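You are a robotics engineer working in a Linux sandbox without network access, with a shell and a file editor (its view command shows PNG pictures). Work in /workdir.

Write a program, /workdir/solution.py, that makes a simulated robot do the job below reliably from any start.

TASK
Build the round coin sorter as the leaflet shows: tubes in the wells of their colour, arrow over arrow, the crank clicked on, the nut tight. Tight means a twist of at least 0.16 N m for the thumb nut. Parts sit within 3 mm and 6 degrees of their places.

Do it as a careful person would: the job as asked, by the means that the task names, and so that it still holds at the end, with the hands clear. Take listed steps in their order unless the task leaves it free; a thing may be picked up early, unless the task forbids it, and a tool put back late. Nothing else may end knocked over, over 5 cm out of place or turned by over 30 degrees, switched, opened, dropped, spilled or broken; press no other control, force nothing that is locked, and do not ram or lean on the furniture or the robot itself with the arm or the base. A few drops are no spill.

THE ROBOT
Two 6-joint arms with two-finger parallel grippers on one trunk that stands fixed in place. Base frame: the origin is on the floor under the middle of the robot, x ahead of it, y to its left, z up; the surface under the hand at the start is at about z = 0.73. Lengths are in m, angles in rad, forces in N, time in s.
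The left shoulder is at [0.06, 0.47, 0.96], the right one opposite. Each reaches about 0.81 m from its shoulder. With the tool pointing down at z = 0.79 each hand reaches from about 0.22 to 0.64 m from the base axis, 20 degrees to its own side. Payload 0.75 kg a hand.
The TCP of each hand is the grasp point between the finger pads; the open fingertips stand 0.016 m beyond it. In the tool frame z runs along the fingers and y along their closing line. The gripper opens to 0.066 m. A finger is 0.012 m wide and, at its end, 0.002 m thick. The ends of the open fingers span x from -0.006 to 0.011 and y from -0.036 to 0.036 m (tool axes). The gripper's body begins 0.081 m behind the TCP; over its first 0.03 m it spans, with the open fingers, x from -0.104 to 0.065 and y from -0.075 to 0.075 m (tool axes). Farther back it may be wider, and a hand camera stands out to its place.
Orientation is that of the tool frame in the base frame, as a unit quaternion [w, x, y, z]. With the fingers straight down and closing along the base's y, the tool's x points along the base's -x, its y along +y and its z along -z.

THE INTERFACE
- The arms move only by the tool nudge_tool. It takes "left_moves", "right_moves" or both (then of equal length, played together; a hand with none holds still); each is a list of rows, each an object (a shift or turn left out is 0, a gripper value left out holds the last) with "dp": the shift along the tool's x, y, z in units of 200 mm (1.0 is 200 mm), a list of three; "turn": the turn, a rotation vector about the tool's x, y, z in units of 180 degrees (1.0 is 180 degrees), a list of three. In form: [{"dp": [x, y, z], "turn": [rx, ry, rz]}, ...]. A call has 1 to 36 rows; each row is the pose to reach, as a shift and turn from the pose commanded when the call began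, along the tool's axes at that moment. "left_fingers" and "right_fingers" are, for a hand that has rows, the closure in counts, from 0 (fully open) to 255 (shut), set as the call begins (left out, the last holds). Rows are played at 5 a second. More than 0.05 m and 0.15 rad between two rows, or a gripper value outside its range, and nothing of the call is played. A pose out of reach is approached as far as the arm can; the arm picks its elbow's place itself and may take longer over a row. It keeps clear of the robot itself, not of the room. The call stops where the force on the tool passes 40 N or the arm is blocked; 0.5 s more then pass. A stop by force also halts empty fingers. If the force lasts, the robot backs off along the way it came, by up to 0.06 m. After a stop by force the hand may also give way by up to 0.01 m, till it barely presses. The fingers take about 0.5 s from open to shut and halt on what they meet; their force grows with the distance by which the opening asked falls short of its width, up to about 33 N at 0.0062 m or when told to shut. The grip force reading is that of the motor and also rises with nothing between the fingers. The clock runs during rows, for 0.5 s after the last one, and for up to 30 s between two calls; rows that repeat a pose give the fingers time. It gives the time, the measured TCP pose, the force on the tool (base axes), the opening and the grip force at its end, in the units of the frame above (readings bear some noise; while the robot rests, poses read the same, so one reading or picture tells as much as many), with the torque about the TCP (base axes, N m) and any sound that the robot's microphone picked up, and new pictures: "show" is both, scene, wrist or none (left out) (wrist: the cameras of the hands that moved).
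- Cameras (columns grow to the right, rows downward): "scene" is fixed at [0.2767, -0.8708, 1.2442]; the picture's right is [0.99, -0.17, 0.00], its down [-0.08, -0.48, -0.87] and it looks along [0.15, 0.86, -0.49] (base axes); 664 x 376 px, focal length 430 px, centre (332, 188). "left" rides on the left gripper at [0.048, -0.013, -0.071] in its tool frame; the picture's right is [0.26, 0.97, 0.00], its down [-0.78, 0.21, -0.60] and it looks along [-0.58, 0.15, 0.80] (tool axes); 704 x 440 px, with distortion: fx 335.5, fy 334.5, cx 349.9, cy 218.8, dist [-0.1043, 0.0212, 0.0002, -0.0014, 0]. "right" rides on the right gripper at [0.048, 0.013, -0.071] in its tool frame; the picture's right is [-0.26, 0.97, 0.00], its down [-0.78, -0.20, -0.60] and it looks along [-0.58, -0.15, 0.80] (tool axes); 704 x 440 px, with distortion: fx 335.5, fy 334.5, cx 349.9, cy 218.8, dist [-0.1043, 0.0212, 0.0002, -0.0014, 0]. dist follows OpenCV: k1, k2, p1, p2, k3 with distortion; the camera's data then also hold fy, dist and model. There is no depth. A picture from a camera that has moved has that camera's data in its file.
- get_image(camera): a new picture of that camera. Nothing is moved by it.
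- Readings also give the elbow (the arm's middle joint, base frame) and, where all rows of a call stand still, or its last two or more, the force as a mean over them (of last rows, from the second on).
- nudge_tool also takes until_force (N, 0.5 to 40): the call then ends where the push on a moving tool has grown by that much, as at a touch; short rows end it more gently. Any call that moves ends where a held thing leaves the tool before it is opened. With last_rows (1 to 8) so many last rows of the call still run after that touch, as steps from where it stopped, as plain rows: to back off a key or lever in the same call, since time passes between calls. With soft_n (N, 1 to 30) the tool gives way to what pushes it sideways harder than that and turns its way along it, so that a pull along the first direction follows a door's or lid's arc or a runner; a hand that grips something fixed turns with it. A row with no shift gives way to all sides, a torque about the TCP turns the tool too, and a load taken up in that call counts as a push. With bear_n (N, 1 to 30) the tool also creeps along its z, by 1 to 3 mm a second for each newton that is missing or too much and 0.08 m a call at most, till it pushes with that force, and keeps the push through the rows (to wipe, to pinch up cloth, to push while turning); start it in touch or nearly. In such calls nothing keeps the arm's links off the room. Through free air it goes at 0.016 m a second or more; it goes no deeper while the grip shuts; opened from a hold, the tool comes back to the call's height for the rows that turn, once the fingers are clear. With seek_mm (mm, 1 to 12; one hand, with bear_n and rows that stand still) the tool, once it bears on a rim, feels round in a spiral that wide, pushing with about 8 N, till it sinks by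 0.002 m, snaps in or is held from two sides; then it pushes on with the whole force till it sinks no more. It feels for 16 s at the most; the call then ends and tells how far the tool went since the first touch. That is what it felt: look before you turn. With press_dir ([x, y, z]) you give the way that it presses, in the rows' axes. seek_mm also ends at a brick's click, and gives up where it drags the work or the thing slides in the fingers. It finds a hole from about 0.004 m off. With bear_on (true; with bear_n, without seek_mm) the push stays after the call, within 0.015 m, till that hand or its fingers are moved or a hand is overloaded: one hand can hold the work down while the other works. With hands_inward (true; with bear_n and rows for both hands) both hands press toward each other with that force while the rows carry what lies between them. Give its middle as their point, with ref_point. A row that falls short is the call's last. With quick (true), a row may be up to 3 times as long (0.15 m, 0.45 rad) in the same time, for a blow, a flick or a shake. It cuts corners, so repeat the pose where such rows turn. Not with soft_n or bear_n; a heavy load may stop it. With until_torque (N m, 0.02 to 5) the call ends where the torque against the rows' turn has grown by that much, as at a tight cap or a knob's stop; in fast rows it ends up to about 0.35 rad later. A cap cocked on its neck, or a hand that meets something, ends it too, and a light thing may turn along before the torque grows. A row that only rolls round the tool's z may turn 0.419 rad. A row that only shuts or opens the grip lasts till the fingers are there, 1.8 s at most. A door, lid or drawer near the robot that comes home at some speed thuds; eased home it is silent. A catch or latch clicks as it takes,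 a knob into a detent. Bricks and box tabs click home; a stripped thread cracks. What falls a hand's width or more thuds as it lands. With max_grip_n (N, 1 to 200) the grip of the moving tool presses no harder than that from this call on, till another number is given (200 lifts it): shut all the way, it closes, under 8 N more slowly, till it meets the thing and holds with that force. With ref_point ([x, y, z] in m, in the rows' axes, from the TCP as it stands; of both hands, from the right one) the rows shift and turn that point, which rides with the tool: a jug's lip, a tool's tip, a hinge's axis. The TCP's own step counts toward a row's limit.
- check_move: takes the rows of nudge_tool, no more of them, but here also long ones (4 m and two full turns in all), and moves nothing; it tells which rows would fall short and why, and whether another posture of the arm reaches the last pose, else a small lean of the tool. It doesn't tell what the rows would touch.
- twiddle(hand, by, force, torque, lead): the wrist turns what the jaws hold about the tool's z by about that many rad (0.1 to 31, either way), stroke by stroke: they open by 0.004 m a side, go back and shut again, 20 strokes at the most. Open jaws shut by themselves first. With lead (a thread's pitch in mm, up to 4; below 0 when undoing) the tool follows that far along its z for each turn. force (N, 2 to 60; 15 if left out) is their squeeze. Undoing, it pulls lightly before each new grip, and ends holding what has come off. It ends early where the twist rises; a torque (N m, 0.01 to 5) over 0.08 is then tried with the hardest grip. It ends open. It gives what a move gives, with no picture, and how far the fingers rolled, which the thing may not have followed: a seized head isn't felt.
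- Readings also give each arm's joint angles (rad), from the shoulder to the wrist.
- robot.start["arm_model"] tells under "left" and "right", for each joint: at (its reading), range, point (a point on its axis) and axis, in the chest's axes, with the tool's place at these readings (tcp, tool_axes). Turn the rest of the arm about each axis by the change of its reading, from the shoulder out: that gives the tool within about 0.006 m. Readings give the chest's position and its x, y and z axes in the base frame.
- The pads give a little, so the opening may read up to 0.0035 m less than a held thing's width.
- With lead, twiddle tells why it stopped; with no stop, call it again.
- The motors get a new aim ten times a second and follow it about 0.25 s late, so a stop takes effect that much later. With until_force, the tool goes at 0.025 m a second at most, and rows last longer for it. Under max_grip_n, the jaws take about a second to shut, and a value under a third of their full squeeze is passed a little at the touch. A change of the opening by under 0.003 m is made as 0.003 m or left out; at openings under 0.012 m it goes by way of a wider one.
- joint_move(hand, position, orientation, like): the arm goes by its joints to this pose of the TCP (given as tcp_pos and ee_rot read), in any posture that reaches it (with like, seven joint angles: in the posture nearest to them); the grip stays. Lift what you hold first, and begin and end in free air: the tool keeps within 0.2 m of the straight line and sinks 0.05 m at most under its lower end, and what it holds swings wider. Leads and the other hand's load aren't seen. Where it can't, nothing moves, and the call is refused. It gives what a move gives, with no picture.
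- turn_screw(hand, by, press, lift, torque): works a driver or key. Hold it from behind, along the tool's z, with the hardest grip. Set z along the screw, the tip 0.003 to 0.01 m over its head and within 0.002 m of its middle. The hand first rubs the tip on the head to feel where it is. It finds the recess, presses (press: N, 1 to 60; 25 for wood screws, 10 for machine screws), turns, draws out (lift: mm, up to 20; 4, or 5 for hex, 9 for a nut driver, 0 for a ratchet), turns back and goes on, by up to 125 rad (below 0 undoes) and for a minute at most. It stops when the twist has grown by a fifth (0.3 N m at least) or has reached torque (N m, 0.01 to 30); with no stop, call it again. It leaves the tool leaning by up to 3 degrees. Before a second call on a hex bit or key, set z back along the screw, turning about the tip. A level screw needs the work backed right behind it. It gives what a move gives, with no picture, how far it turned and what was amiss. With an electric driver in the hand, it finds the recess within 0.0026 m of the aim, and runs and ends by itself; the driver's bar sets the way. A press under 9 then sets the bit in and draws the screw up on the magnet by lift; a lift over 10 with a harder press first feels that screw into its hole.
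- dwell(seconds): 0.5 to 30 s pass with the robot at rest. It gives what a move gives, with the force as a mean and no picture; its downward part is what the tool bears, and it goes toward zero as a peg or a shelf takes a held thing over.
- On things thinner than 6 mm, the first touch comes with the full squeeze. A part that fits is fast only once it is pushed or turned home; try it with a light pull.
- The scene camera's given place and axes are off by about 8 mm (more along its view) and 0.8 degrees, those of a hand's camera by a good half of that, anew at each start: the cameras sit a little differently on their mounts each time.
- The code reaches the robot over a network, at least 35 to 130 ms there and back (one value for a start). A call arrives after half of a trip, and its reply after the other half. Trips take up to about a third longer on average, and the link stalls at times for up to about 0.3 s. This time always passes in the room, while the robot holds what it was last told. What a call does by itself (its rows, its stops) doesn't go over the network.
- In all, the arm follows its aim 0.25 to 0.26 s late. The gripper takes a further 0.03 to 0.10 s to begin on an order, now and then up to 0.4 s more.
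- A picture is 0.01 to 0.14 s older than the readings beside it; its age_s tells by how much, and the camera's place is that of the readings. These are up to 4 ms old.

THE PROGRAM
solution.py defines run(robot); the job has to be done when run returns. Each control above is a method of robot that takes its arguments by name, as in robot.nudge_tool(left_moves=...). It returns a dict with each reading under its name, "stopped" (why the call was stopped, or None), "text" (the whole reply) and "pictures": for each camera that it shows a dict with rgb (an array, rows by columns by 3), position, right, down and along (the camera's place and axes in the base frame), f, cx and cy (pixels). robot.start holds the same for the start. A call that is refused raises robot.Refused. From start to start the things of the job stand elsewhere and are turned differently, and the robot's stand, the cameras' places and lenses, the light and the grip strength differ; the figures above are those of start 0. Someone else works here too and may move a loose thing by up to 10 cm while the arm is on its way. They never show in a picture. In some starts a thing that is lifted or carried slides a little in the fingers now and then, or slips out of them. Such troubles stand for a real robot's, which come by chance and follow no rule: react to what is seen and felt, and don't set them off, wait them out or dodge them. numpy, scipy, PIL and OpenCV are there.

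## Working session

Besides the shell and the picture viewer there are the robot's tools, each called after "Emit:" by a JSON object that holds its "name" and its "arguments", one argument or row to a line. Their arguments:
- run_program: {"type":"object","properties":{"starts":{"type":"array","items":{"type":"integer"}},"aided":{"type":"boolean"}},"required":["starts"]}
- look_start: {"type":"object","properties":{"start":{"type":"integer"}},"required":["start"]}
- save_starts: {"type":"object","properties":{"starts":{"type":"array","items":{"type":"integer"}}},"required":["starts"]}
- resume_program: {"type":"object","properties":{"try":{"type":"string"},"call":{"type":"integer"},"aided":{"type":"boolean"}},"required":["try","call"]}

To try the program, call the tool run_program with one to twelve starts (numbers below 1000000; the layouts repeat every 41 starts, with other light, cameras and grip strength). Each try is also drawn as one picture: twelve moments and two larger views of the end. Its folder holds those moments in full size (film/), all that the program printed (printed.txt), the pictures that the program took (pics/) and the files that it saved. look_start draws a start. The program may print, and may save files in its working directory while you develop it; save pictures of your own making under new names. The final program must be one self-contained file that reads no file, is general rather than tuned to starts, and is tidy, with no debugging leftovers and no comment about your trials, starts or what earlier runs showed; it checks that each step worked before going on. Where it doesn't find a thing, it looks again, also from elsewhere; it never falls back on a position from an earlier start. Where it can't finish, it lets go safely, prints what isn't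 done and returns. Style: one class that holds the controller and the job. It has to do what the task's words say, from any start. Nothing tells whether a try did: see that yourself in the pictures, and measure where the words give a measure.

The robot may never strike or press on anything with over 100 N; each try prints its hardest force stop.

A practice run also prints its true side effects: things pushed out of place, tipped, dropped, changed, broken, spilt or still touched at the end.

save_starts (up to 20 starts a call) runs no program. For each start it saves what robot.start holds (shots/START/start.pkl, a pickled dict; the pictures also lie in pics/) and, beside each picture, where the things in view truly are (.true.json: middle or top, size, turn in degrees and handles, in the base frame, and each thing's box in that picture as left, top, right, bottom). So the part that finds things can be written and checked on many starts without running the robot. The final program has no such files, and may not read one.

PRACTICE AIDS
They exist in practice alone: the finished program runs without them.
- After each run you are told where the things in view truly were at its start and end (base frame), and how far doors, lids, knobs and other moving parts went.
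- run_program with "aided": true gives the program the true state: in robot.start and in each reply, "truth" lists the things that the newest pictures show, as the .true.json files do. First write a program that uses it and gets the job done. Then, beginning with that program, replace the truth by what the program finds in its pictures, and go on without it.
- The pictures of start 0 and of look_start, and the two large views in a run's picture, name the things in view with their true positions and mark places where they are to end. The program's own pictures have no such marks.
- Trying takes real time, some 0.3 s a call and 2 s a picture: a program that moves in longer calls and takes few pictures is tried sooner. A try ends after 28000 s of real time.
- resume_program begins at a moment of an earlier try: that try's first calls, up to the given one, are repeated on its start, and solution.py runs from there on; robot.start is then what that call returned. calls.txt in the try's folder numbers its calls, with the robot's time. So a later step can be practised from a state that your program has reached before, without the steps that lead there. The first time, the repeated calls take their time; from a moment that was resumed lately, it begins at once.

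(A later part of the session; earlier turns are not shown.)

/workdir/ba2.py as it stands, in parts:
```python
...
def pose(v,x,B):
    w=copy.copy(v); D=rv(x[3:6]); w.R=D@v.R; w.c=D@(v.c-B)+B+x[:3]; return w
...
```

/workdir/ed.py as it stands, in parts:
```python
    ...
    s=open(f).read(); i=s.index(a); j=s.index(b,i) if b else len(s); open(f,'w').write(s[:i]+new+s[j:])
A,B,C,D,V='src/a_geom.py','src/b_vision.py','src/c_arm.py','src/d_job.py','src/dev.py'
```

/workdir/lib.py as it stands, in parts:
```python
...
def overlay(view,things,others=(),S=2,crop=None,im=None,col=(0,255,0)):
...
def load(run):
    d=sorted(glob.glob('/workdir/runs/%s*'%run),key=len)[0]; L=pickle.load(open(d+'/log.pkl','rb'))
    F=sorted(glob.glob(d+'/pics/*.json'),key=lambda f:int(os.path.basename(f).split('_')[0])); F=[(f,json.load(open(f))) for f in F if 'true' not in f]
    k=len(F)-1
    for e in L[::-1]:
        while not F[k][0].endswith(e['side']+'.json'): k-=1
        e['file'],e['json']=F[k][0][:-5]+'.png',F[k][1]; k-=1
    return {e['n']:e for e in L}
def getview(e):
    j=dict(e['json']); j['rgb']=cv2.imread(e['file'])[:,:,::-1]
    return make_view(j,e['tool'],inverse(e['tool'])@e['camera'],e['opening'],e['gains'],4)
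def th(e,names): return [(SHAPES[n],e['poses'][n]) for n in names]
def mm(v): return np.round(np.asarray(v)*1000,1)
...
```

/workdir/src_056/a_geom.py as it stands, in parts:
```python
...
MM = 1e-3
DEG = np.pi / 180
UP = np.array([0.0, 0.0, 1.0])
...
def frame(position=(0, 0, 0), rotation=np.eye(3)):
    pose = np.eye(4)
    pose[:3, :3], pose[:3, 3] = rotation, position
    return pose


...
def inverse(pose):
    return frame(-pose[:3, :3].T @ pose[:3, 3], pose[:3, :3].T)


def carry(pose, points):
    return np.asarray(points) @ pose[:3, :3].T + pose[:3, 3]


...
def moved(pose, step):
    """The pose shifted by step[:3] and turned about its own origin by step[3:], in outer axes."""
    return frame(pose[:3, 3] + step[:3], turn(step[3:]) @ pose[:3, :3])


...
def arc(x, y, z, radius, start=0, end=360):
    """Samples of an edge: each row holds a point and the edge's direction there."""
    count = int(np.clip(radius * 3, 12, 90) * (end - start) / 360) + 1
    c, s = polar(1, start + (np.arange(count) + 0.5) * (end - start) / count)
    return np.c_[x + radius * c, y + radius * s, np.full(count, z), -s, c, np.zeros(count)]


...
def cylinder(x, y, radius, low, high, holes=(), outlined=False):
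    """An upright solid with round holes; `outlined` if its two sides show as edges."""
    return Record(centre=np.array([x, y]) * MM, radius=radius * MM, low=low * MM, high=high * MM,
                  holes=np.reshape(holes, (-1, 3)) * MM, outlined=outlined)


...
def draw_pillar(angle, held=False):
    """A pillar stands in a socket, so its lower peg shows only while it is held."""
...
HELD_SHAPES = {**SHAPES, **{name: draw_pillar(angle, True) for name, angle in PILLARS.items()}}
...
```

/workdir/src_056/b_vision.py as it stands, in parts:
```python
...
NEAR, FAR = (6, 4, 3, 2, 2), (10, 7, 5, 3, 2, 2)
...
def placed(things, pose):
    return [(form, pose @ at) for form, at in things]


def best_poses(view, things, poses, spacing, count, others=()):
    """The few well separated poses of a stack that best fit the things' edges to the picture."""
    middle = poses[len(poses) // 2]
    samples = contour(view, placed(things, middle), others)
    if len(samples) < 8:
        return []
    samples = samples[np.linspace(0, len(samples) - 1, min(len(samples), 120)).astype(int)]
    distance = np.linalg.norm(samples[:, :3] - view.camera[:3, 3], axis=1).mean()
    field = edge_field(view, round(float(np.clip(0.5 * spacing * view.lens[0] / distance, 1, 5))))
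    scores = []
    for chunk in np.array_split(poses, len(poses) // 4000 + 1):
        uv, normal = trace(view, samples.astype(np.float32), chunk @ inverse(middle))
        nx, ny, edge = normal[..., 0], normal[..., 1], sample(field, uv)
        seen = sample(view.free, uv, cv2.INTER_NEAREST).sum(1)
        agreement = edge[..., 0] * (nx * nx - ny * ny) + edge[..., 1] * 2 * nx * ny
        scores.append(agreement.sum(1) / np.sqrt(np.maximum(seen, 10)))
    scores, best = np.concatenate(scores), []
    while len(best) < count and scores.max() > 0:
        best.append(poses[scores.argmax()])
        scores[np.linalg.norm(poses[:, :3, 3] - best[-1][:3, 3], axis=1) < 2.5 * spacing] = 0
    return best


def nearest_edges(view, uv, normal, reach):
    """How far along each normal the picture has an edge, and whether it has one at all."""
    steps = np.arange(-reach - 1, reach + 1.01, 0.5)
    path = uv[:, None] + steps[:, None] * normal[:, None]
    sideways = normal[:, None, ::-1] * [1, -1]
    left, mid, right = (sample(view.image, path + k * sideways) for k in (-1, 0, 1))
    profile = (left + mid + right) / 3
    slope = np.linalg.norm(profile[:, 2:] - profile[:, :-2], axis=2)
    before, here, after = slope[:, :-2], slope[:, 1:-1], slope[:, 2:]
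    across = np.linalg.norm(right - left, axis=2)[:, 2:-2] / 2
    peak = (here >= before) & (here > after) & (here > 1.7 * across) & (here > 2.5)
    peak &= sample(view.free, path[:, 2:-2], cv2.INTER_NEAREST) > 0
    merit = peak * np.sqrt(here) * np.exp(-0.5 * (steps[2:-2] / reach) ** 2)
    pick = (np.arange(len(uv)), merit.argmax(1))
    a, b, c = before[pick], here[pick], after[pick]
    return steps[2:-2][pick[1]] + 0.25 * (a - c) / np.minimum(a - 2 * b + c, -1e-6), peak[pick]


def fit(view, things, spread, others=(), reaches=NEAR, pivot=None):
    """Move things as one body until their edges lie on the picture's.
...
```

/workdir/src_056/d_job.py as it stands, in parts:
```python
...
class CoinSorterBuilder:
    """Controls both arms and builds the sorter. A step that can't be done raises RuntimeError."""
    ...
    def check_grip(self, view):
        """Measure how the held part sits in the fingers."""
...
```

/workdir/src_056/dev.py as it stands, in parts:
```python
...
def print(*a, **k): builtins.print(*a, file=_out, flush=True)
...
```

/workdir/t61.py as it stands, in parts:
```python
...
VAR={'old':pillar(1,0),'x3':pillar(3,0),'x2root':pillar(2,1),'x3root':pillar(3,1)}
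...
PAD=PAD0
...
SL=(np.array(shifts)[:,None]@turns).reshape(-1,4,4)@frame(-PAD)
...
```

View /workdir/v/m23.png

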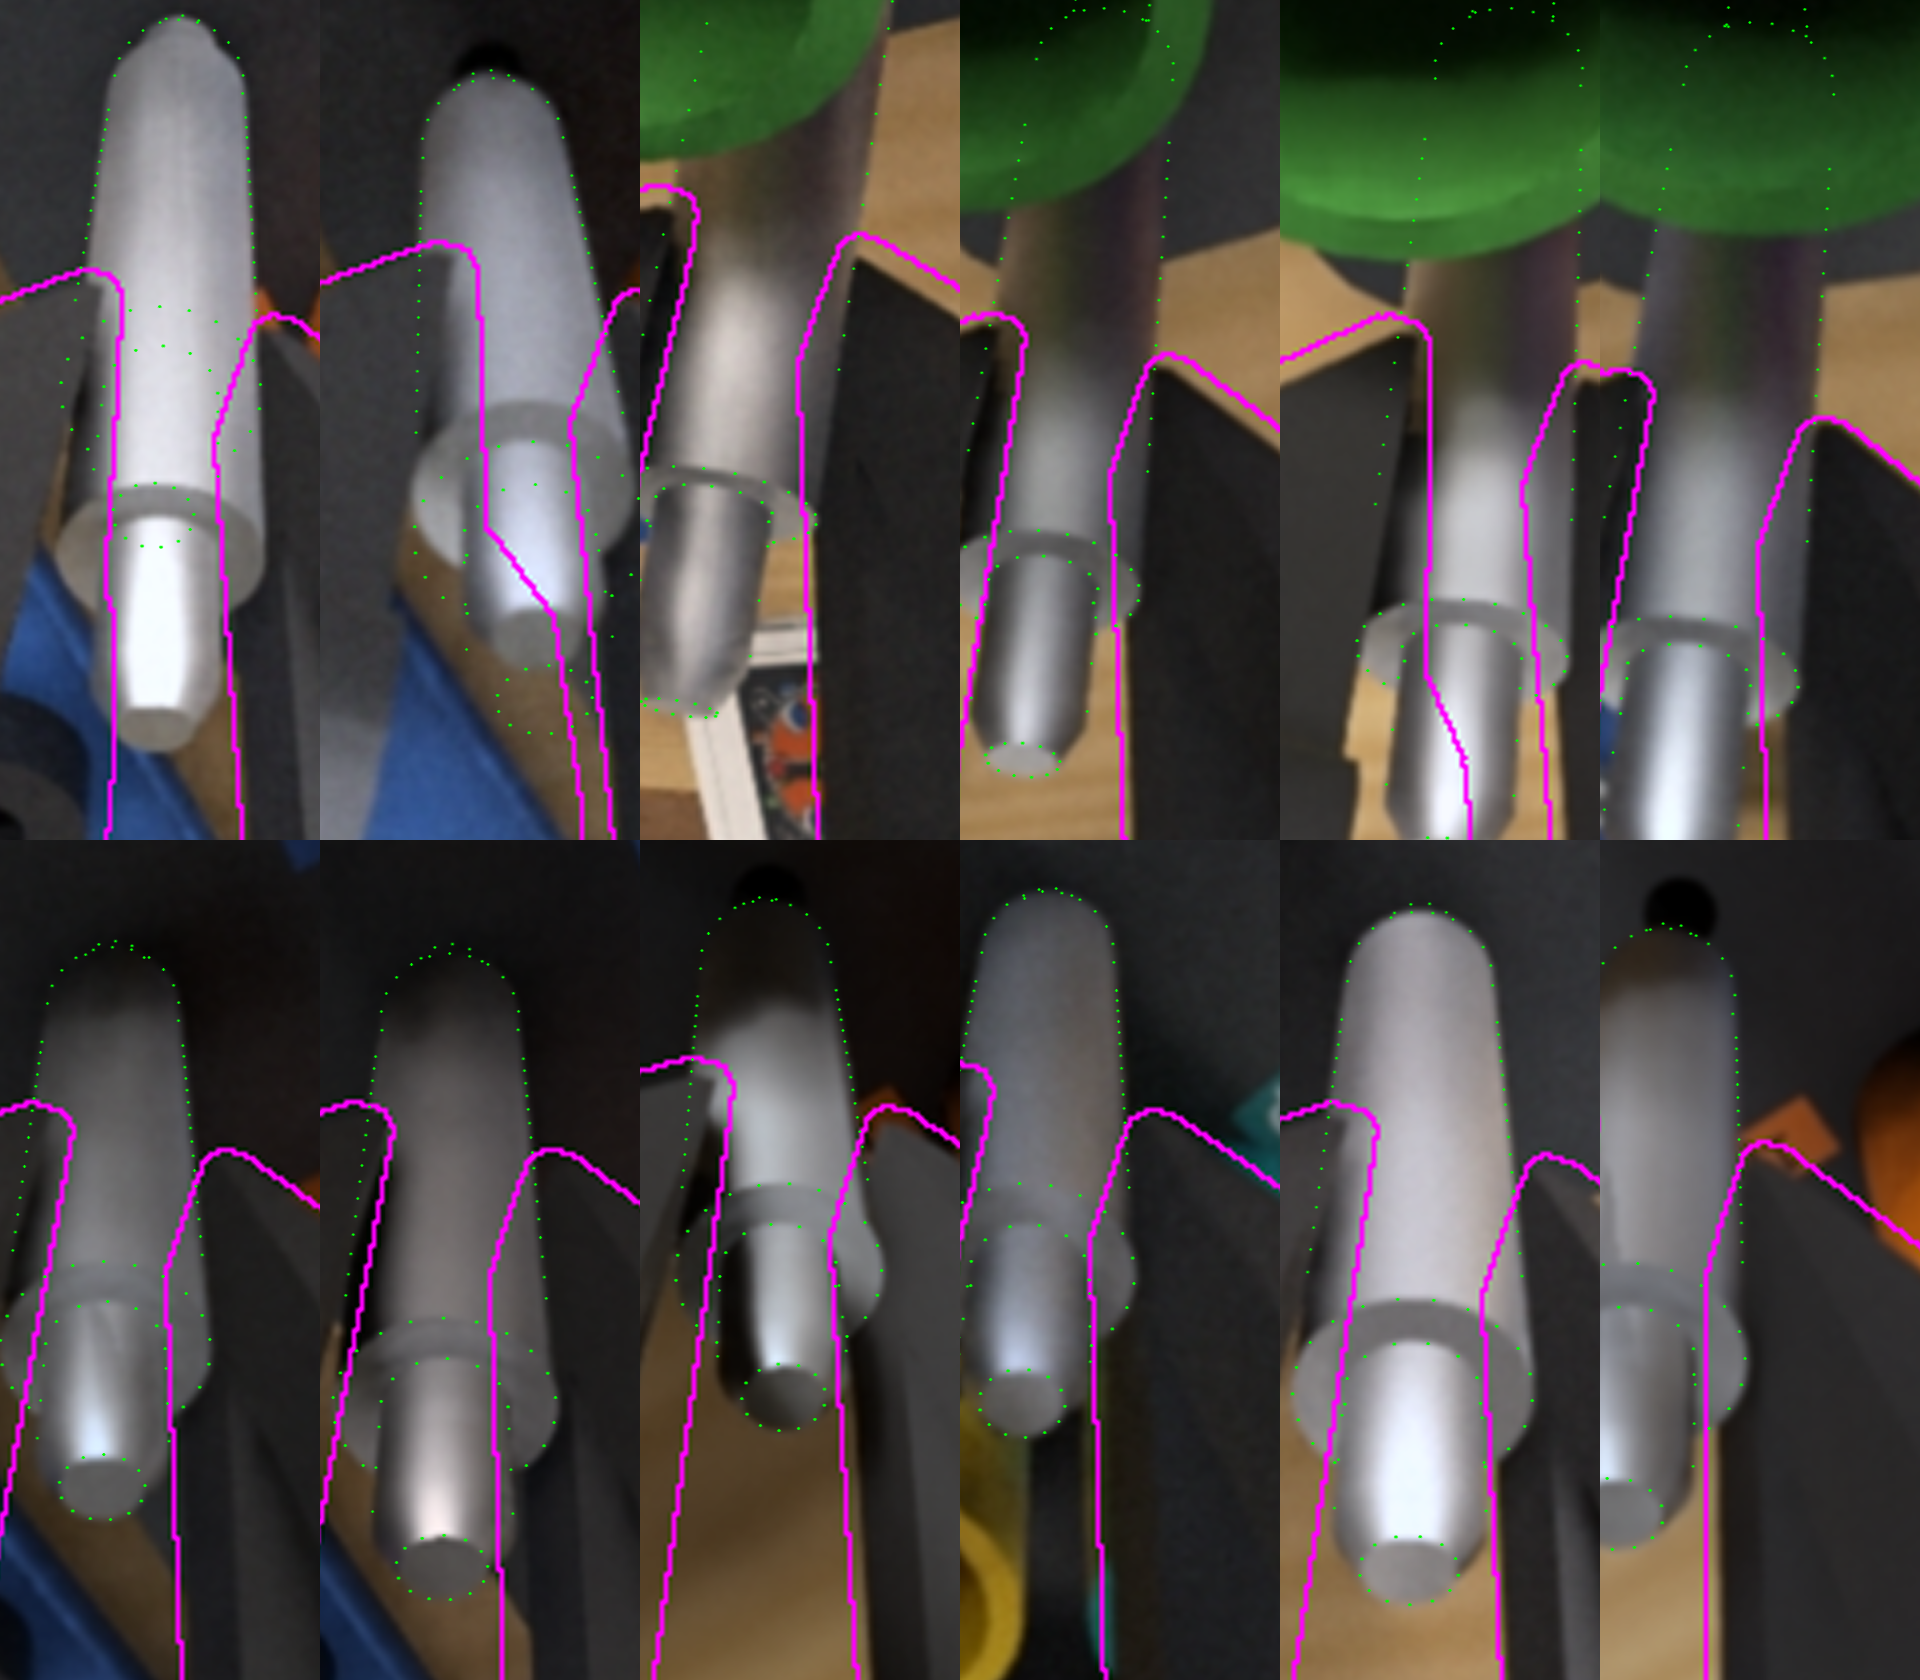

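```bash
cd /workdir && cat > t63.py <<'E'
from t61 import *
def pillar2(k,pegz,topz,tip,lowtip=0):
    e=[arc(0,0,14,7),arc(0,0,pegz,4)]+lowtip*[arc(0,0,0,tip)]+k*[arc(0,0,78,7),arc(0,0,78,4),arc(0,0,92,tip)]
    s=draw_pillar(0,True); s.edges=np.vstack(e)*[MM,MM,MM,1,1,1]
    s.solids=[cylinder(0,0,4,pegz,14,(),True),cylinder(0,0,7,14,78,(),True),cylinder(0,0,4,78,topz,(),True)]
    return s
V={'base':pillar2(2,2.3,90,2.5),'peg4':pillar2(2,4,90,2.5),'peg5':pillar2(2,5,90,2.5),'peg4top88':pillar2(2,4,88,2.5),'tip2.4':pillar2(2,4,90,2.4),'tip2.3':pillar2(2,4,90,2.3),'k1':pillar2(1,4,90,2.4),'lowtip':pillar2(2,4,90,2.4,1)}
def two(e):
    v=getview(e); local=Record(**{**vars(v),'camera':inverse(v.tool)@v.camera}); sorter=placed(th(e,e['built']),inverse(v.tool))
    g=fit(local,[(VAR['x2root'],e['after'])],spread,sorter,FAR,PAD).pose
    out={}
    for k,form in V.items():
        f=fit(local,[(form,g)],spread,sorter,FAR,PAD); out[k]=(f.share,f.seen,*mm(f.pose[:3,3]-e['after'][:3,3]))
    return out
if __name__=='__main__':
    D=[e for e in data if 'pillar' in e['held']][1::2]
    with mp.Pool(2) as p: R=p.map(two,D,8)
    for k in V:
        a=np.array([r[k] for r in R]); print(k,np.percentile(a[:,0],[1,5,25,50,75]),np.median(a[:,1]),'shift med',np.median(a[:,2:],0),'sd',a[:,2:].std(0))
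E
OMP_NUM_THREADS=1 OPENBLAS_NUM_THREADS=1 timeout 560 python3 t63.py
```

```text
base [0.62 0.69 0.77 0.81 0.85] 85.0 shift med [0.  0.  0.1] sd [0.62 0.29 0.43]
peg4 [0.63 0.7  0.78 0.81 0.85] 84.0 shift med [0.1 0.  0.1] sd [0.61 0.29 0.45]
peg5 [0.62 0.68 0.77 0.8  0.85] 84.0 shift med [0.1 0.  0.1] sd [0.65 0.29 0.46]
peg4top88 [0.63 0.7  0.77 0.81 0.85] 84.0 shift med [0.1 0.  0.1] sd [0.61 0.29 0.45]
tip2.4 [0.64 0.71 0.78 0.83 0.86] 84.0 shift med [ 0.1  0.  -0.1] sd [0.69 0.36 0.48]
tip2.3 [0.63 0.71 0.78 0.82 0.86] 84.0 shift med [ 0.1  0.  -0.3] sd [0.7  0.36 0.56]
k1 [0.66 0.73 0.81 0.85 0.89] 59.0 shift med [ 0.1  0.  -0.1] sd [0.38 0.13 0.42]
lowtip [0.64 0.7  0.78 0.83 0.86] 86.0 shift med [ 0.1  0.  -0.1] sd [0.7  0.36 0.48]
```

```bash
cd /workdir && cat > t64.py <<'E'
import sys
from t61 import *
from t63 import pillar2
exec(compile(open('src/d_job.py').read(),'d','exec'))
OLD=HELD_SHAPES['first pillar']; NEW=pillar2(2,4,90,2.5)
def three(a):
    i,e=a
    v=getview(e); arm=Record(held=e['held'],grip=e['after']); v.arm=arm
    b=CoinSorterBuilder.__new__(CoinSorterBuilder); b.poses=e['poses']; b.built=e['built']
    pil='pillar' in e['held']
    if pil: HELD_SHAPES[e['held']]=NEW
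    f=b.check_grip(v); ref=arm.grip; out={'ref':(f.share,np.linalg.norm(ref[:3,3]-e['after'][:3,3])*1000)}
    for k,form in (dict(old=OLD,new=NEW) if pil else dict(old=HELD_SHAPES[e['held']])).items():
        HELD_SHAPES[e['held']]=form; rng=np.random.default_rng(i)
        for kind,sc in (('small',[1.2,.3,1.2,.4,.4,.4]),('small2',[1.5,.4,2,.4,.8,.4]),('slip',[2,.3,4,.4,6,.4])):
            d=rng.normal(0,sc)*np.r_[[MM]*3,[DEG]*3]; arm.grip=moved(frame(PAD),d)@frame(-PAD)@ref
            f=b.check_grip(v); out[k,kind]=(np.linalg.norm(arm.grip[:3,3]-ref[:3,3])*1000,f.share)
    return out
if __name__=='__main__':
    key,step=sys.argv[1],int(sys.argv[2])
    D=[e for e in data if key in e['held']][::step]; t=time.time()
    with mp.Pool(2) as p: R=p.map(three,list(enumerate(D)),4)
    pickle.dump((D,R),open('r64_%s.pkl'%key,'wb')); print(key,len(D),'%.0f s'%(time.time()-t))
    a=np.array([r['ref'] for r in R]); print(' ref share',np.percentile(a[:,0],[0,1,5,50]),'moved>2',(a[:,1]>2).sum(),'>4',(a[:,1]>4).sum())
    for k in R[0]:
        if k=='ref': continue
        a=np.array([r[k] for r in R]); print(' ',k,'>1',(a[:,0]>1).sum(),'>2',(a[:,0]>2).sum(),'>4',(a[:,0]>4).sum(),'>8',(a[:,0]>8).sum(),'shares of >4',np.sort(a[a[:,0]>4,1]))
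E
OMP_NUM_THREADS=1 OPENBLAS_NUM_THREADS=1 timeout 570 python3 t64.py pillar 1
```

```text
pillar 666 389 s
 ref share [0.51 0.65 0.7  0.82] moved>2 14 >4 3
  ('old', 'small') >1 53 >2 16 >4 6 >8 3 shares of >4 [0.59 0.62 0.65 0.66 0.73 0.78]
  ('old', 'small2') >1 49 >2 28 >4 15 >8 8 shares of >4 [0.51 0.52 0.53 0.6  0.62 0.65 0.65 0.67 0.71 0.71 0.72 0.72 0.72 0.73 0.74]
  ('old', 'slip') >1 100 >2 75 >4 49 >8 29 shares of >4 [0.33 0.38 0.41 0.41 0.42 0.42 0.42 0.43 0.44 0.47 0.47 0.48 0.49 0.49 0.51 0.52 0.52 0.54 0.54 0.55 0.55 0.58 0.58 0.59 0.59 0.6  0.61 0.61 0.62 0.62 0.63 0.64 0.64 0.65 0.67 0.67 0.67 0.69 0.69
 0.7  0.71 0.72 0.72 0.74 0.75 0.78 0.78 0.8  0.83]
  ('new', 'small') >1 28 >2 15 >4 4 >8 4 shares of >4 [0.57 0.62 0.65 0.65]
  ('new', 'small2') >1 42 >2 29 >4 14 >8 4 shares of >4 [0.39 0.39 0.4  0.42 0.44 0.46 0.52 0.52 0.53 0.53 0.59 0.6  0.62 0.65]
  ('new', 'slip') >1 77 >2 67 >4 48 >8 29 shares of >4 [0.34 0.34 0.35 0.37 0.37 0.38 0.39 0.4  0.4  0.4  0.41 0.42 0.42 0.44 0.44 0.46 0.47 0.47 0.48 0.48 0.49 0.49 0.49 0.49 0.49 0.5  0.5  0.5  0.51 0.51 0.52 0.52 0.53 0.53 0.53 0.53 0.54 0.55 0.57
 0.57 0.57 0.58 0.59 0.59 0.6  0.61 0.64 0.66]
```

```bash
cd /workdir && cat > t65.py <<'E'
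import sys
from t61 import *
from t63 import pillar2
NEW=pillar2(2,4,90,2.5)
D,R0=pickle.load(open('r64_pillar.pkl','rb'))
def four(a):
    i,e=a
    v=getview(e); local=Record(**{**vars(v),'camera':inverse(v.tool)@v.camera}); sorter=placed(th(e,e['built']),inverse(v.tool))
    ff=lambda g,r:fit(local,[(NEW,g)],spread,sorter,r,PAD)
    rng=np.random.default_rng(i); out=[]
    for sc in ([1.5,.4,2,.4,.8,.4],[2,.3,4,.4,6,.4]):
        d=rng.normal(0,sc)*np.r_[[MM]*3,[DEG]*3]; g=moved(frame(PAD),d)@frame(-PAD)@e['after']
        G=best_poses(local,[(NEW,np.eye(4))],SL@g,1.2*MM,12,sorter)
        rec=lambda f:(f.share,*f.pose[:3,3]*1000)
        out.append(dict(first=[rec(ff(g,r)) for r in(FAR,NEAR)],far=[rec(ff(x,FAR)) for x in G],near=[rec(ff(x,NEAR)) for x in G],g=g[:3,3]*1000))
    return out,[(f.share,*f.pose[:3,3]*1000) for f in(ff(e['after'],FAR),ff(e['after'],NEAR))]
if __name__=='__main__':
    t=time.time()
    with mp.Pool(2) as p: R=p.map(four,list(enumerate(D)),4)
    pickle.dump(R,open('r65.pkl','wb')); print(time.time()-t)
E
OMP_NUM_THREADS=1 OPENBLAS_NUM_THREADS=1 timeout 575 python3 t65.py; cat > t66.py <<'E'
import pickle,numpy as np
np.set_printoptions(suppress=True,linewidth=200,precision=2)
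R=pickle.load(open('r65.pkl','rb'))
def ref(r):
    al=r[1]+[x for o in r[0] for k in('first','far','near') for x in o[k]]
    best=max(al); own=max(r[1])
    return np.array(best if best[0]>own[0]+0.1 else own)
REF=[ref(r) for r in R]
def ev(name,pick):
    s=''
    for j in(0,1):
        res=np.array([pick(r[0][j]) for r in R]); E=np.linalg.norm(res[:,1:]-np.array(REF)[:,1:],axis=1)
        s+='  | >2: %d >4: %d >8: %d'%((E>2).sum(),(E>4).sum(),(E>8).sum())
    print('%-34s'%name,s)
def mk(first,keys,n,gate=0.8,margin=0.1):
    def pick(o):
        f=max(o['first'][i] for i in first)
        if f[0]<gate:
            b=max([x for k in keys for x in o[k][:n]],default=f)
            if b[0]>f[0]+margin: f=b
        return f if f[0]>.55 else (f[0],*o['g'])
    return pick
for first in((0,),(0,1)):
  for keys in(('far',),('near',),('far','near')):
    for n in(5,8,12): ev(f'{first} {keys} {n}',mk(first,keys,n))
for m in(0,.03,.05,.1): ev(f'margin {m}',mk((0,),('near',),12,margin=m))
E
python3 t66.py
```

```text
364.5235617160797
(0,) ('far',) 5                      | >2: 26 >4: 11 >8: 6  | >2: 56 >4: 40 >8: 25
(0,) ('far',) 8                      | >2: 14 >4: 9 >8: 6  | >2: 47 >4: 35 >8: 22
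(0,) ('far',) 12                     | >2: 11 >4: 8 >8: 6  | >2: 34 >4: 24 >8: 15
(0,) ('near',) 5                     | >2: 25 >4: 12 >8: 7  | >2: 55 >4: 42 >8: 27
(0,) ('near',) 8                     | >2: 15 >4: 10 >8: 6  | >2: 47 >4: 35 >8: 24
(0,) ('near',) 12                    | >2: 12 >4: 9 >8: 6  | >2: 34 >4: 24 >8: 17
(0,) ('far', 'near') 5               | >2: 25 >4: 12 >8: 7  | >2: 55 >4: 42 >8: 28
(0,) ('far', 'near') 8               | >2: 15 >4: 9 >8: 6  | >2: 47 >4: 36 >8: 24
(0,) ('far', 'near') 12              | >2: 12 >4: 8 >8: 6  | >2: 34 >4: 25 >8: 17
(0, 1) ('far',) 5                    | >2: 26 >4: 12 >8: 5  | >2: 56 >4: 40 >8: 24
(0, 1) ('far',) 8                    | >2: 14 >4: 9 >8: 6  | >2: 47 >4: 35 >8: 22
(0, 1) ('far',) 12                   | >2: 11 >4: 8 >8: 6  | >2: 34 >4: 24 >8: 15
(0, 1) ('near',) 5                   | >2: 25 >4: 12 >8: 6  | >2: 55 >4: 42 >8: 27
(0, 1) ('near',) 8                   | >2: 15 >4: 10 >8: 6  | >2: 47 >4: 35 >8: 24
(0, 1) ('near',) 12                  | >2: 12 >4: 9 >8: 6  | >2: 34 >4: 24 >8: 17
(0, 1) ('far', 'near') 5             | >2: 25 >4: 12 >8: 6  | >2: 55 >4: 42 >8: 27
(0, 1) ('far', 'near') 8             | >2: 15 >4: 9 >8: 6  | >2: 47 >4: 36 >8: 24
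(0, 1) ('far', 'near') 12            | >2: 12 >4: 8 >8: 6  | >2: 34 >4: 25 >8: 17
margin 0                             | >2: 14 >4: 9 >8: 6  | >2: 34 >4: 24 >8: 17
margin 0.03                          | >2: 14 >4: 9 >8: 6  | >2: 34 >4: 24 >8: 17
margin 0.05                          | >2: 13 >4: 9 >8: 6  | >2: 34 >4: 24 >8: 17
margin 0.1                           | >2: 12 >4: 9 >8: 6  | >2: 34 >4: 24 >8: 17
```

```bash
cd /workdir && cat > t67.py <<'E'
from t65 import *
exec(open('t66.py').read().split('for first in')[0])
pick=mk((0,),('far',),12); ims=[]; bad=[]
for i,(r,rf) in enumerate(zip(R,REF)):
    for j in(0,1):
        res=np.array(pick(r[0][j]))
        if np.linalg.norm(res[1:]-rf[1:])>4: bad.append((i,j)); print(i,j,D[i]['run'],D[i]['n'],D[i]['held'],'ref',rf,'got',res,'guess',r[0][j]['g'],'bestfar',np.array(max(r[0][j]['far'])))
for i in sorted({i for i,j in bad})[:18]:
    e=D[i]; v=getview(e); local=Record(**{**vars(v),'camera':inverse(v.tool)@v.camera})
    f=fit(local,[(NEW,e['after'])],spread,(),FAR,PAD)
    im=overlay(local,[(NEW,f.pose)],S=3); im=im[70*3:290*3,320*3:400*3].copy(); cv2.putText(im,str(i),(5,20),0,.7,(0,0,255),2); ims.append(im)
while len(ims)<18: ims.append(ims[0]*0)
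cv2.imwrite('v/m23.png',np.vstack([np.hstack(ims[:9]),np.hstack(ims[9:])]))
E
python3 t67.py
```

```text
25 1 runs/030_start50 293 first pillar ref [ 0.79 22.97  0.03 68.43] got [ 0.54 23.53 -0.95 77.93] guess [23.53 -0.95 77.93] bestfar [ 0.54  7.1   1.7  92.86]
32 1 runs/031_start41 254 first pillar ref [ 0.76 22.44 -0.43 71.26] got [ 0.49 21.66  0.23 64.26] guess [21.66  0.23 64.26] bestfar [ 0.45 23.85  0.65 53.74]
33 1 runs/031_start41 264 first pillar ref [ 0.7  23.93 -0.42 70.71] got [ 0.49 16.74 -0.46 80.2 ] guess [16.74 -0.46 80.2 ] bestfar [ 0.49  5.52  2.03 93.62]
58 0 runs/031_start45 282 first pillar ref [ 0.78 23.03  0.21 73.73] got [ 0.64 22.29 -0.69 58.04] guess [21.39  0.86 69.82] bestfar [ 0.64 22.29 -0.69 58.04]
73 1 runs/031_start47 264 first pillar ref [ 0.78 17.72  0.6  71.85] got [ 0.35  7.98 -0.29 68.69] guess [ 7.98 -0.29 68.69] bestfar [ 0.42 -0.36  0.83 55.24]
74 1 runs/031_start47 273 first pillar ref [ 0.74 17.63  0.69 71.78] got [ 0.44 27.42  0.55 67.62] guess [27.42  0.55 67.62] bestfar [ 0.49 16.43  0.42 53.13]
77 1 runs/031_start47 313 third pillar ref [ 0.9   1.04  0.87 69.65] got [ 0.49 -0.58  1.64 62.29] guess [-0.58  1.64 62.29] bestfar [ 0.49 -9.66  3.14 45.99]
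109 0 runs/032_start51 317 third pillar ref [ 0.82  6.56 -1.16 73.99] got [ 0.58  3.12  0.01 83.09] guess [ 5.02  1.16 83.23] bestfar [ 0.62  3.    0.06 83.93]
110 0 runs/032_start51 330 third pillar ref [ 0.49  9.98  1.14 84.36] got [ 0.56 13.07  0.22 89.53] guess [ 7.25  1.81 86.  ] bestfar [ 0.52 11.83  0.79 91.05]
110 1 runs/032_start51 330 third pillar ref [ 0.49  9.98  1.14 84.36] got [ 0.51  4.86  2.79 91.16] guess [ 4.86  2.79 91.16] bestfar [  0.49  13.09   0.83 102.28]
140 1 runs/032_start55 335 third pillar ref [ 0.7   0.69  1.01 74.26] got [ 0.47  7.    1.82 70.25] guess [ 7.    1.82 70.25] bestfar [  0.47 -24.71   6.12  75.28]
145 0 runs/032_start56 289 first pillar ref [ 0.84 24.52 -1.2  69.42] got [ 0.61 17.63 -0.45 64.05] guess [21.51 -0.67 65.28] bestfar [ 0.62 18.9   1.58 83.09]
168 1 runs/032_start59 259 first pillar ref [ 0.82 26.2  -0.02 69.09] got [ 0.42 20.41 -0.9  62.64] guess [20.41 -0.9  62.64] bestfar [ 0.42  6.45 -0.15 57.29]
204 0 runs/033_start82 307 first pillar ref [ 0.82 23.1   0.78 72.7 ] got [ 0.49 24.28  0.33 77.29] guess [24.28  0.33 77.29] bestfar [ 0.5  29.98  0.51 95.  ]
220 1 runs/033_start84 291 first pillar ref [ 0.67 14.87 -0.59 72.96] got [ 0.44 22.91 -0.37 60.82] guess [22.91 -0.37 60.82] bestfar [ 0.44 22.72 -0.61 60.28]
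252 1 runs/033_start88 256 first pillar ref [ 0.8  18.09  0.53 70.64] got [ 0.44 14.35  0.55 67.34] guess [14.35  0.55 67.34] bestfar [ 0.47  4.29  0.76 60.35]
261 1 runs/033_start89 282 first pillar ref [ 0.85 14.97  0.53 74.42] got [ 0.58 13.68  1.49 86.4 ] guess [29.18  0.22 63.96] bestfar [ 0.58 13.68  1.49 86.4 ]
269 1 runs/033_start90 310 first pillar ref [ 0.73 27.75  0.35 72.04] got [ 0.51 21.2   0.06 74.63] guess [21.2   0.06 74.63] bestfar [ 0.51 42.81 -0.65 59.22]
277 0 runs/042_start100 279 first pillar ref [ 0.84 28.81 -0.38 69.89] got [ 0.64 26.57 -3.27 50.44] guess [27.5  -1.9  68.85] bestfar [ 0.64 26.57 -3.27 50.44]
302 1 runs/042_start91 283 first pillar ref [ 0.71 23.07 -1.18 69.14] got [ 0.54 28.75 -1.9  77.56] guess [28.75 -1.9  77.56] bestfar [ 0.54  7.25  0.3  91.52]
374 0 runs/045_start124 288 first pillar ref [ 0.73 40.5  -0.48 62.71] got [ 0.65 66.22 -1.26 62.78] guess [43.97 -0.08 62.51] bestfar [ 0.65 66.22 -1.26 62.78]
441 1 runs/045_start132 283 first pillar ref [ 0.79 23.98 -0.42 71.3 ] got [ 0.5  25.78  0.03 65.09] guess [25.78  0.03 65.09] bestfar [ 0.51 19.53 -0.37 66.44]
457 0 runs/045_start139 269 first pillar ref [ 0.78 -3.8   3.06 82.07] got [  0.78 -11.08   7.59  83.97] guess [-8.88  4.07 84.98] bestfar [ 0.81  2.51 -0.6  78.27]
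457 1 runs/045_start139 269 first pillar ref [ 0.78 -3.8   3.06 82.07] got [  0.84 -10.89   7.49  85.18] guess [-21.63   5.06  75.73] bestfar [  0.84 -10.89   7.49  85.18]
465 1 runs/045_start139 362 fourth pillar ref [ 0.86  4.28 -0.64 77.59] got [ 0.9   6.76 -1.53 81.28] guess [ 8.19 -0.86 83.16] bestfar [ 0.9   6.76 -1.53 81.28]
484 1 runs/046_start135 270 first pillar ref [ 0.81 28.42 -0.61 69.82] got [ 0.68 23.6  -1.07 52.58] guess [25.67 -0.3  68.49] bestfar [ 0.68 23.6  -1.07 52.58]
516 1 runs/046_start140 295 first pillar ref [ 0.77 19.3   0.2  73.1 ] got [ 0.58 20.22  0.71 91.91] guess [15.93  0.32 75.33] bestfar [ 0.58 20.22  0.71 91.91]
540 1 runs/046_start164 282 first pillar ref [ 0.79 22.99  0.65 72.22] got [ 0.52 28.86  0.53 80.72] guess [28.86  0.53 80.72] bestfar [ 0.52 17.14  1.31 81.44]
607 1 runs/050_start180 270 first pillar ref [ 0.73  2.31 -0.82 78.79] got [  0.55 -12.47  -0.64  80.44] guess [-12.47  -0.64  80.44] bestfar [  0.55 -26.96   4.19  82.04]
615 1 runs/050_start183 272 first pillar ref [ 0.87 17.28  0.85 70.94] got [ 0.38 15.98  1.19 75.46] guess [15.98  1.19 75.46] bestfar [ 0.47 -5.81  3.3  76.83]
623 1 runs/051_start169 268 first pillar ref [ 0.74 25.72  0.11 68.78] got [ 0.48 31.45  0.26 73.12] guess [31.45  0.26 73.12] bestfar [ 0.48 59.7  -4.88 69.07]
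635 1 runs/051_start170 332 third pillar ref [ 0.71  1.93 -0.63 77.88] got [ 0.57 -1.73 -0.1  85.46] guess [-10.08  -0.61  76.58] bestfar [ 0.57 -1.73 -0.1  85.46]
```

View /workdir/v/m23.png

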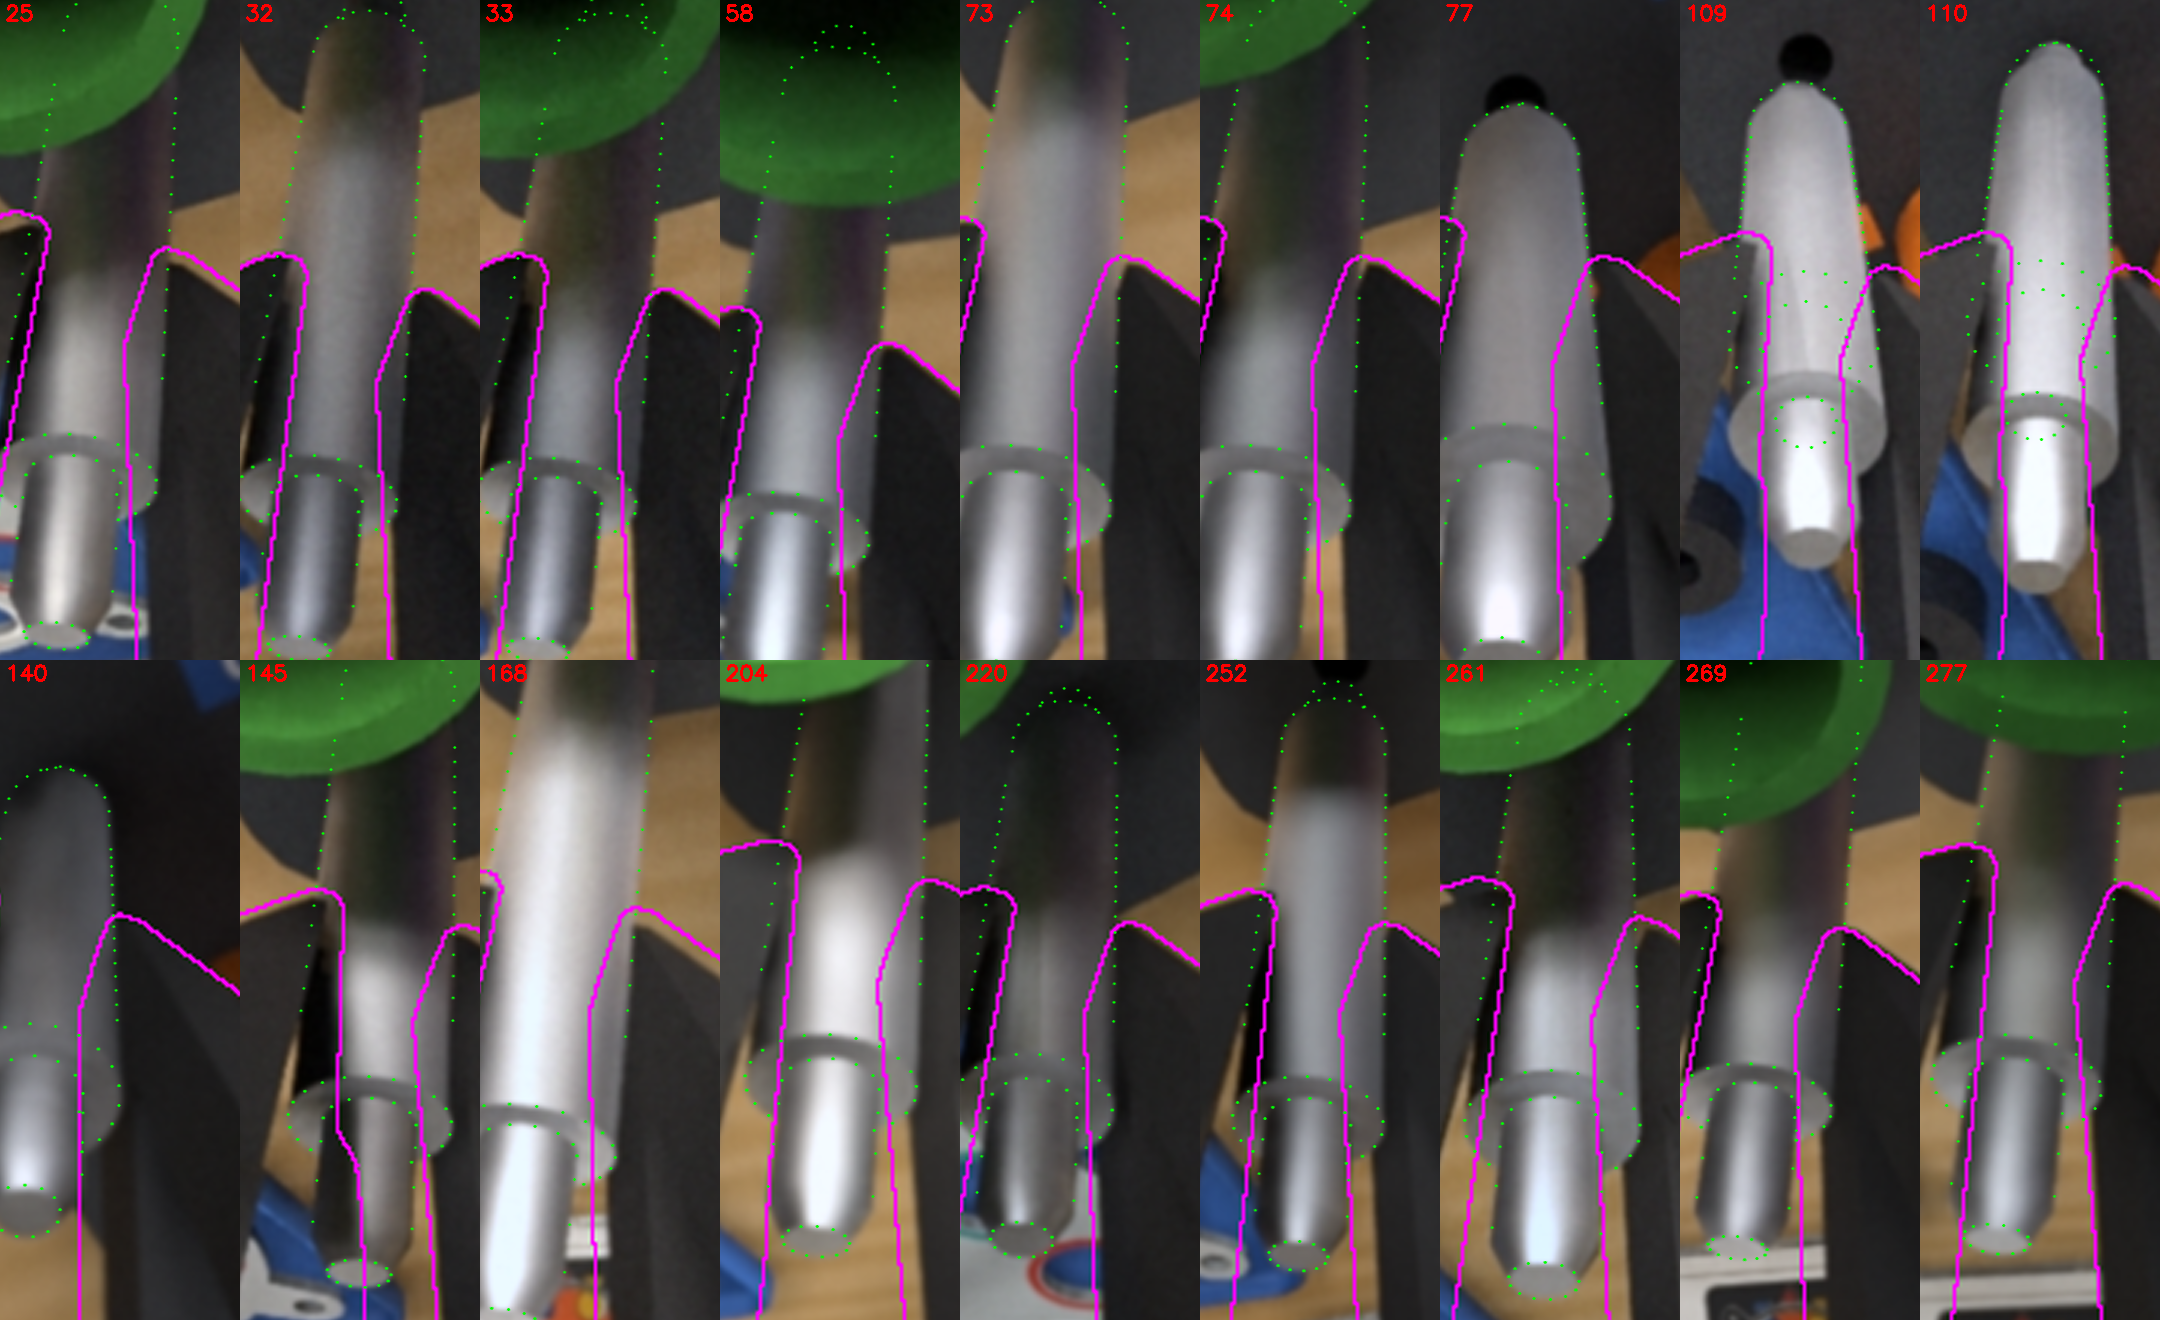

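```bash
cd /workdir && cat > t68.py <<'E'
from t65 import *
import inspect
srcb=open('src/b_vision.py').read(); bp=srcb[srcb.index('def best_poses'):srcb.index('def nearest_edges')]
exec(bp.replace('def best_poses','def best_c').replace("    scores, best = np.concatenate(scores), []\n","    scores, best = np.concatenate(scores), []\n    C=poses[:,:3]@np.r_[carry(inverse(middle),samples[:,:3].mean(0)),1]\n").replace("scores[np.linalg.norm(poses[:, :3, 3] - best[-1][:3, 3], axis=1) < 2.5 * spacing] = 0","scores[np.linalg.norm(C - C[scores.argmax()], axis=1) < 2.5 * spacing] = 0"))
FINE=(np.array([frame(np.array([x,y,z/2])*1.5*MM) for x in range(-6,7) for y in(-1,0,1) for z in range(-20,21)])[:,None]@turns).reshape(-1,4,4)@frame(-PAD)
def five(a):
    i,e=a
    v=getview(e); local=Record(**{**vars(v),'camera':inverse(v.tool)@v.camera}); sorter=placed(th(e,e['built']),inverse(v.tool))
    ff=lambda g,r=FAR:fit(local,[(NEW,g)],spread,sorter,r,PAD)
    rng=np.random.default_rng(i); out=[]
    for sc in ([1.5,.4,2,.4,.8,.4],[2,.3,4,.4,6,.4]):
        d=rng.normal(0,sc)*np.r_[[MM]*3,[DEG]*3]; g=moved(frame(PAD),d)@frame(-PAD)@e['after']
        rec=lambda f:(f.share,*f.pose[:3,3]*1000); f0=ff(g)
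        o=dict(first=[rec(f0)],g=g[:3,3]*1000)
        if f0.share<0.8:
            o['cent']=[rec(ff(x)) for x in best_c(local,[(NEW,np.eye(4))],SL@g,1.2*MM,8,sorter)]
            o['fine']=[rec(ff(x)) for x in best_poses(local,[(NEW,np.eye(4))],FINE@g,0.8*MM,8,sorter)]
            o['axial']=[rec(ff(g@frame(UP*z*MM))) for z in range(-15,16,3)]
            o['axial1']=[rec(ff(f0.pose@frame(UP*z*MM))) for z in range(-15,16,3)]
        out.append(o)
    return out
if __name__=='__main__':
    t=time.time(); idx=[i for i,e in enumerate(D) if e['held']=='first pillar' or e['held']=='third pillar']
    with mp.Pool(2) as p: R=p.map(five,[(i,D[i]) for i in idx],4)
    pickle.dump((idx,R),open('r68.pkl','wb')); print(time.time()-t)
E
OMP_NUM_THREADS=1 OPENBLAS_NUM_THREADS=1 timeout 575 python3 t68.py; cat > t69.py <<'E'
exec(open('t66.py').read().split('for first in')[0])
idx,R2=pickle.load(open('r68.pkl','rb'))
for i,o2 in zip(idx,R2):
    for j in(0,1):
        for k in('cent','fine','axial','axial1'): R[i][0][j][k]=o2[j].get(k,[])
R=[R[i] for i in idx]
def ref(r):
    al=r[1]+[x for o in r[0] for k in('first','far','near','cent','fine','axial','axial1') for x in o[k]]
    best=max(al); own=max(r[1])
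    return np.array(best if best[0]>own[0]+0.1 else own)
REF=[ref(r) for r in R]; print(len(R))
ev('far5',mk((0,),('far',),5))
for keys in(('far',),('cent',),('fine',),('axial',),('axial1',),('far','axial'),('cent','axial'),('far','axial1'),('fine','axial')):
    ev(f'{keys}',mk((0,),keys,11))
E
python3 t69.py
```

```text
239.96180868148804
333
far5                                 | >2: 22 >4: 10 >8: 6  | >2: 48 >4: 38 >8: 24
('far',)                             | >2: 9 >4: 8 >8: 7  | >2: 30 >4: 23 >8: 15
('cent',)                            | >2: 5 >4: 4 >8: 3  | >2: 27 >4: 21 >8: 12
('fine',)                            | >2: 11 >4: 10 >8: 7  | >2: 22 >4: 16 >8: 11
('axial',)                           | >2: 6 >4: 2 >8: 2  | >2: 61 >4: 48 >8: 33
('axial1',)                          | >2: 12 >4: 7 >8: 4  | >2: 65 >4: 54 >8: 40
('far', 'axial')                     | >2: 3 >4: 3 >8: 3  | >2: 9 >4: 6 >8: 5
('cent', 'axial')                    | >2: 3 >4: 2 >8: 2  | >2: 13 >4: 10 >8: 6
('far', 'axial1')                    | >2: 2 >4: 2 >8: 2  | >2: 13 >4: 10 >8: 9
('fine', 'axial')                    | >2: 3 >4: 3 >8: 3  | >2: 10 >4: 5 >8: 4
```

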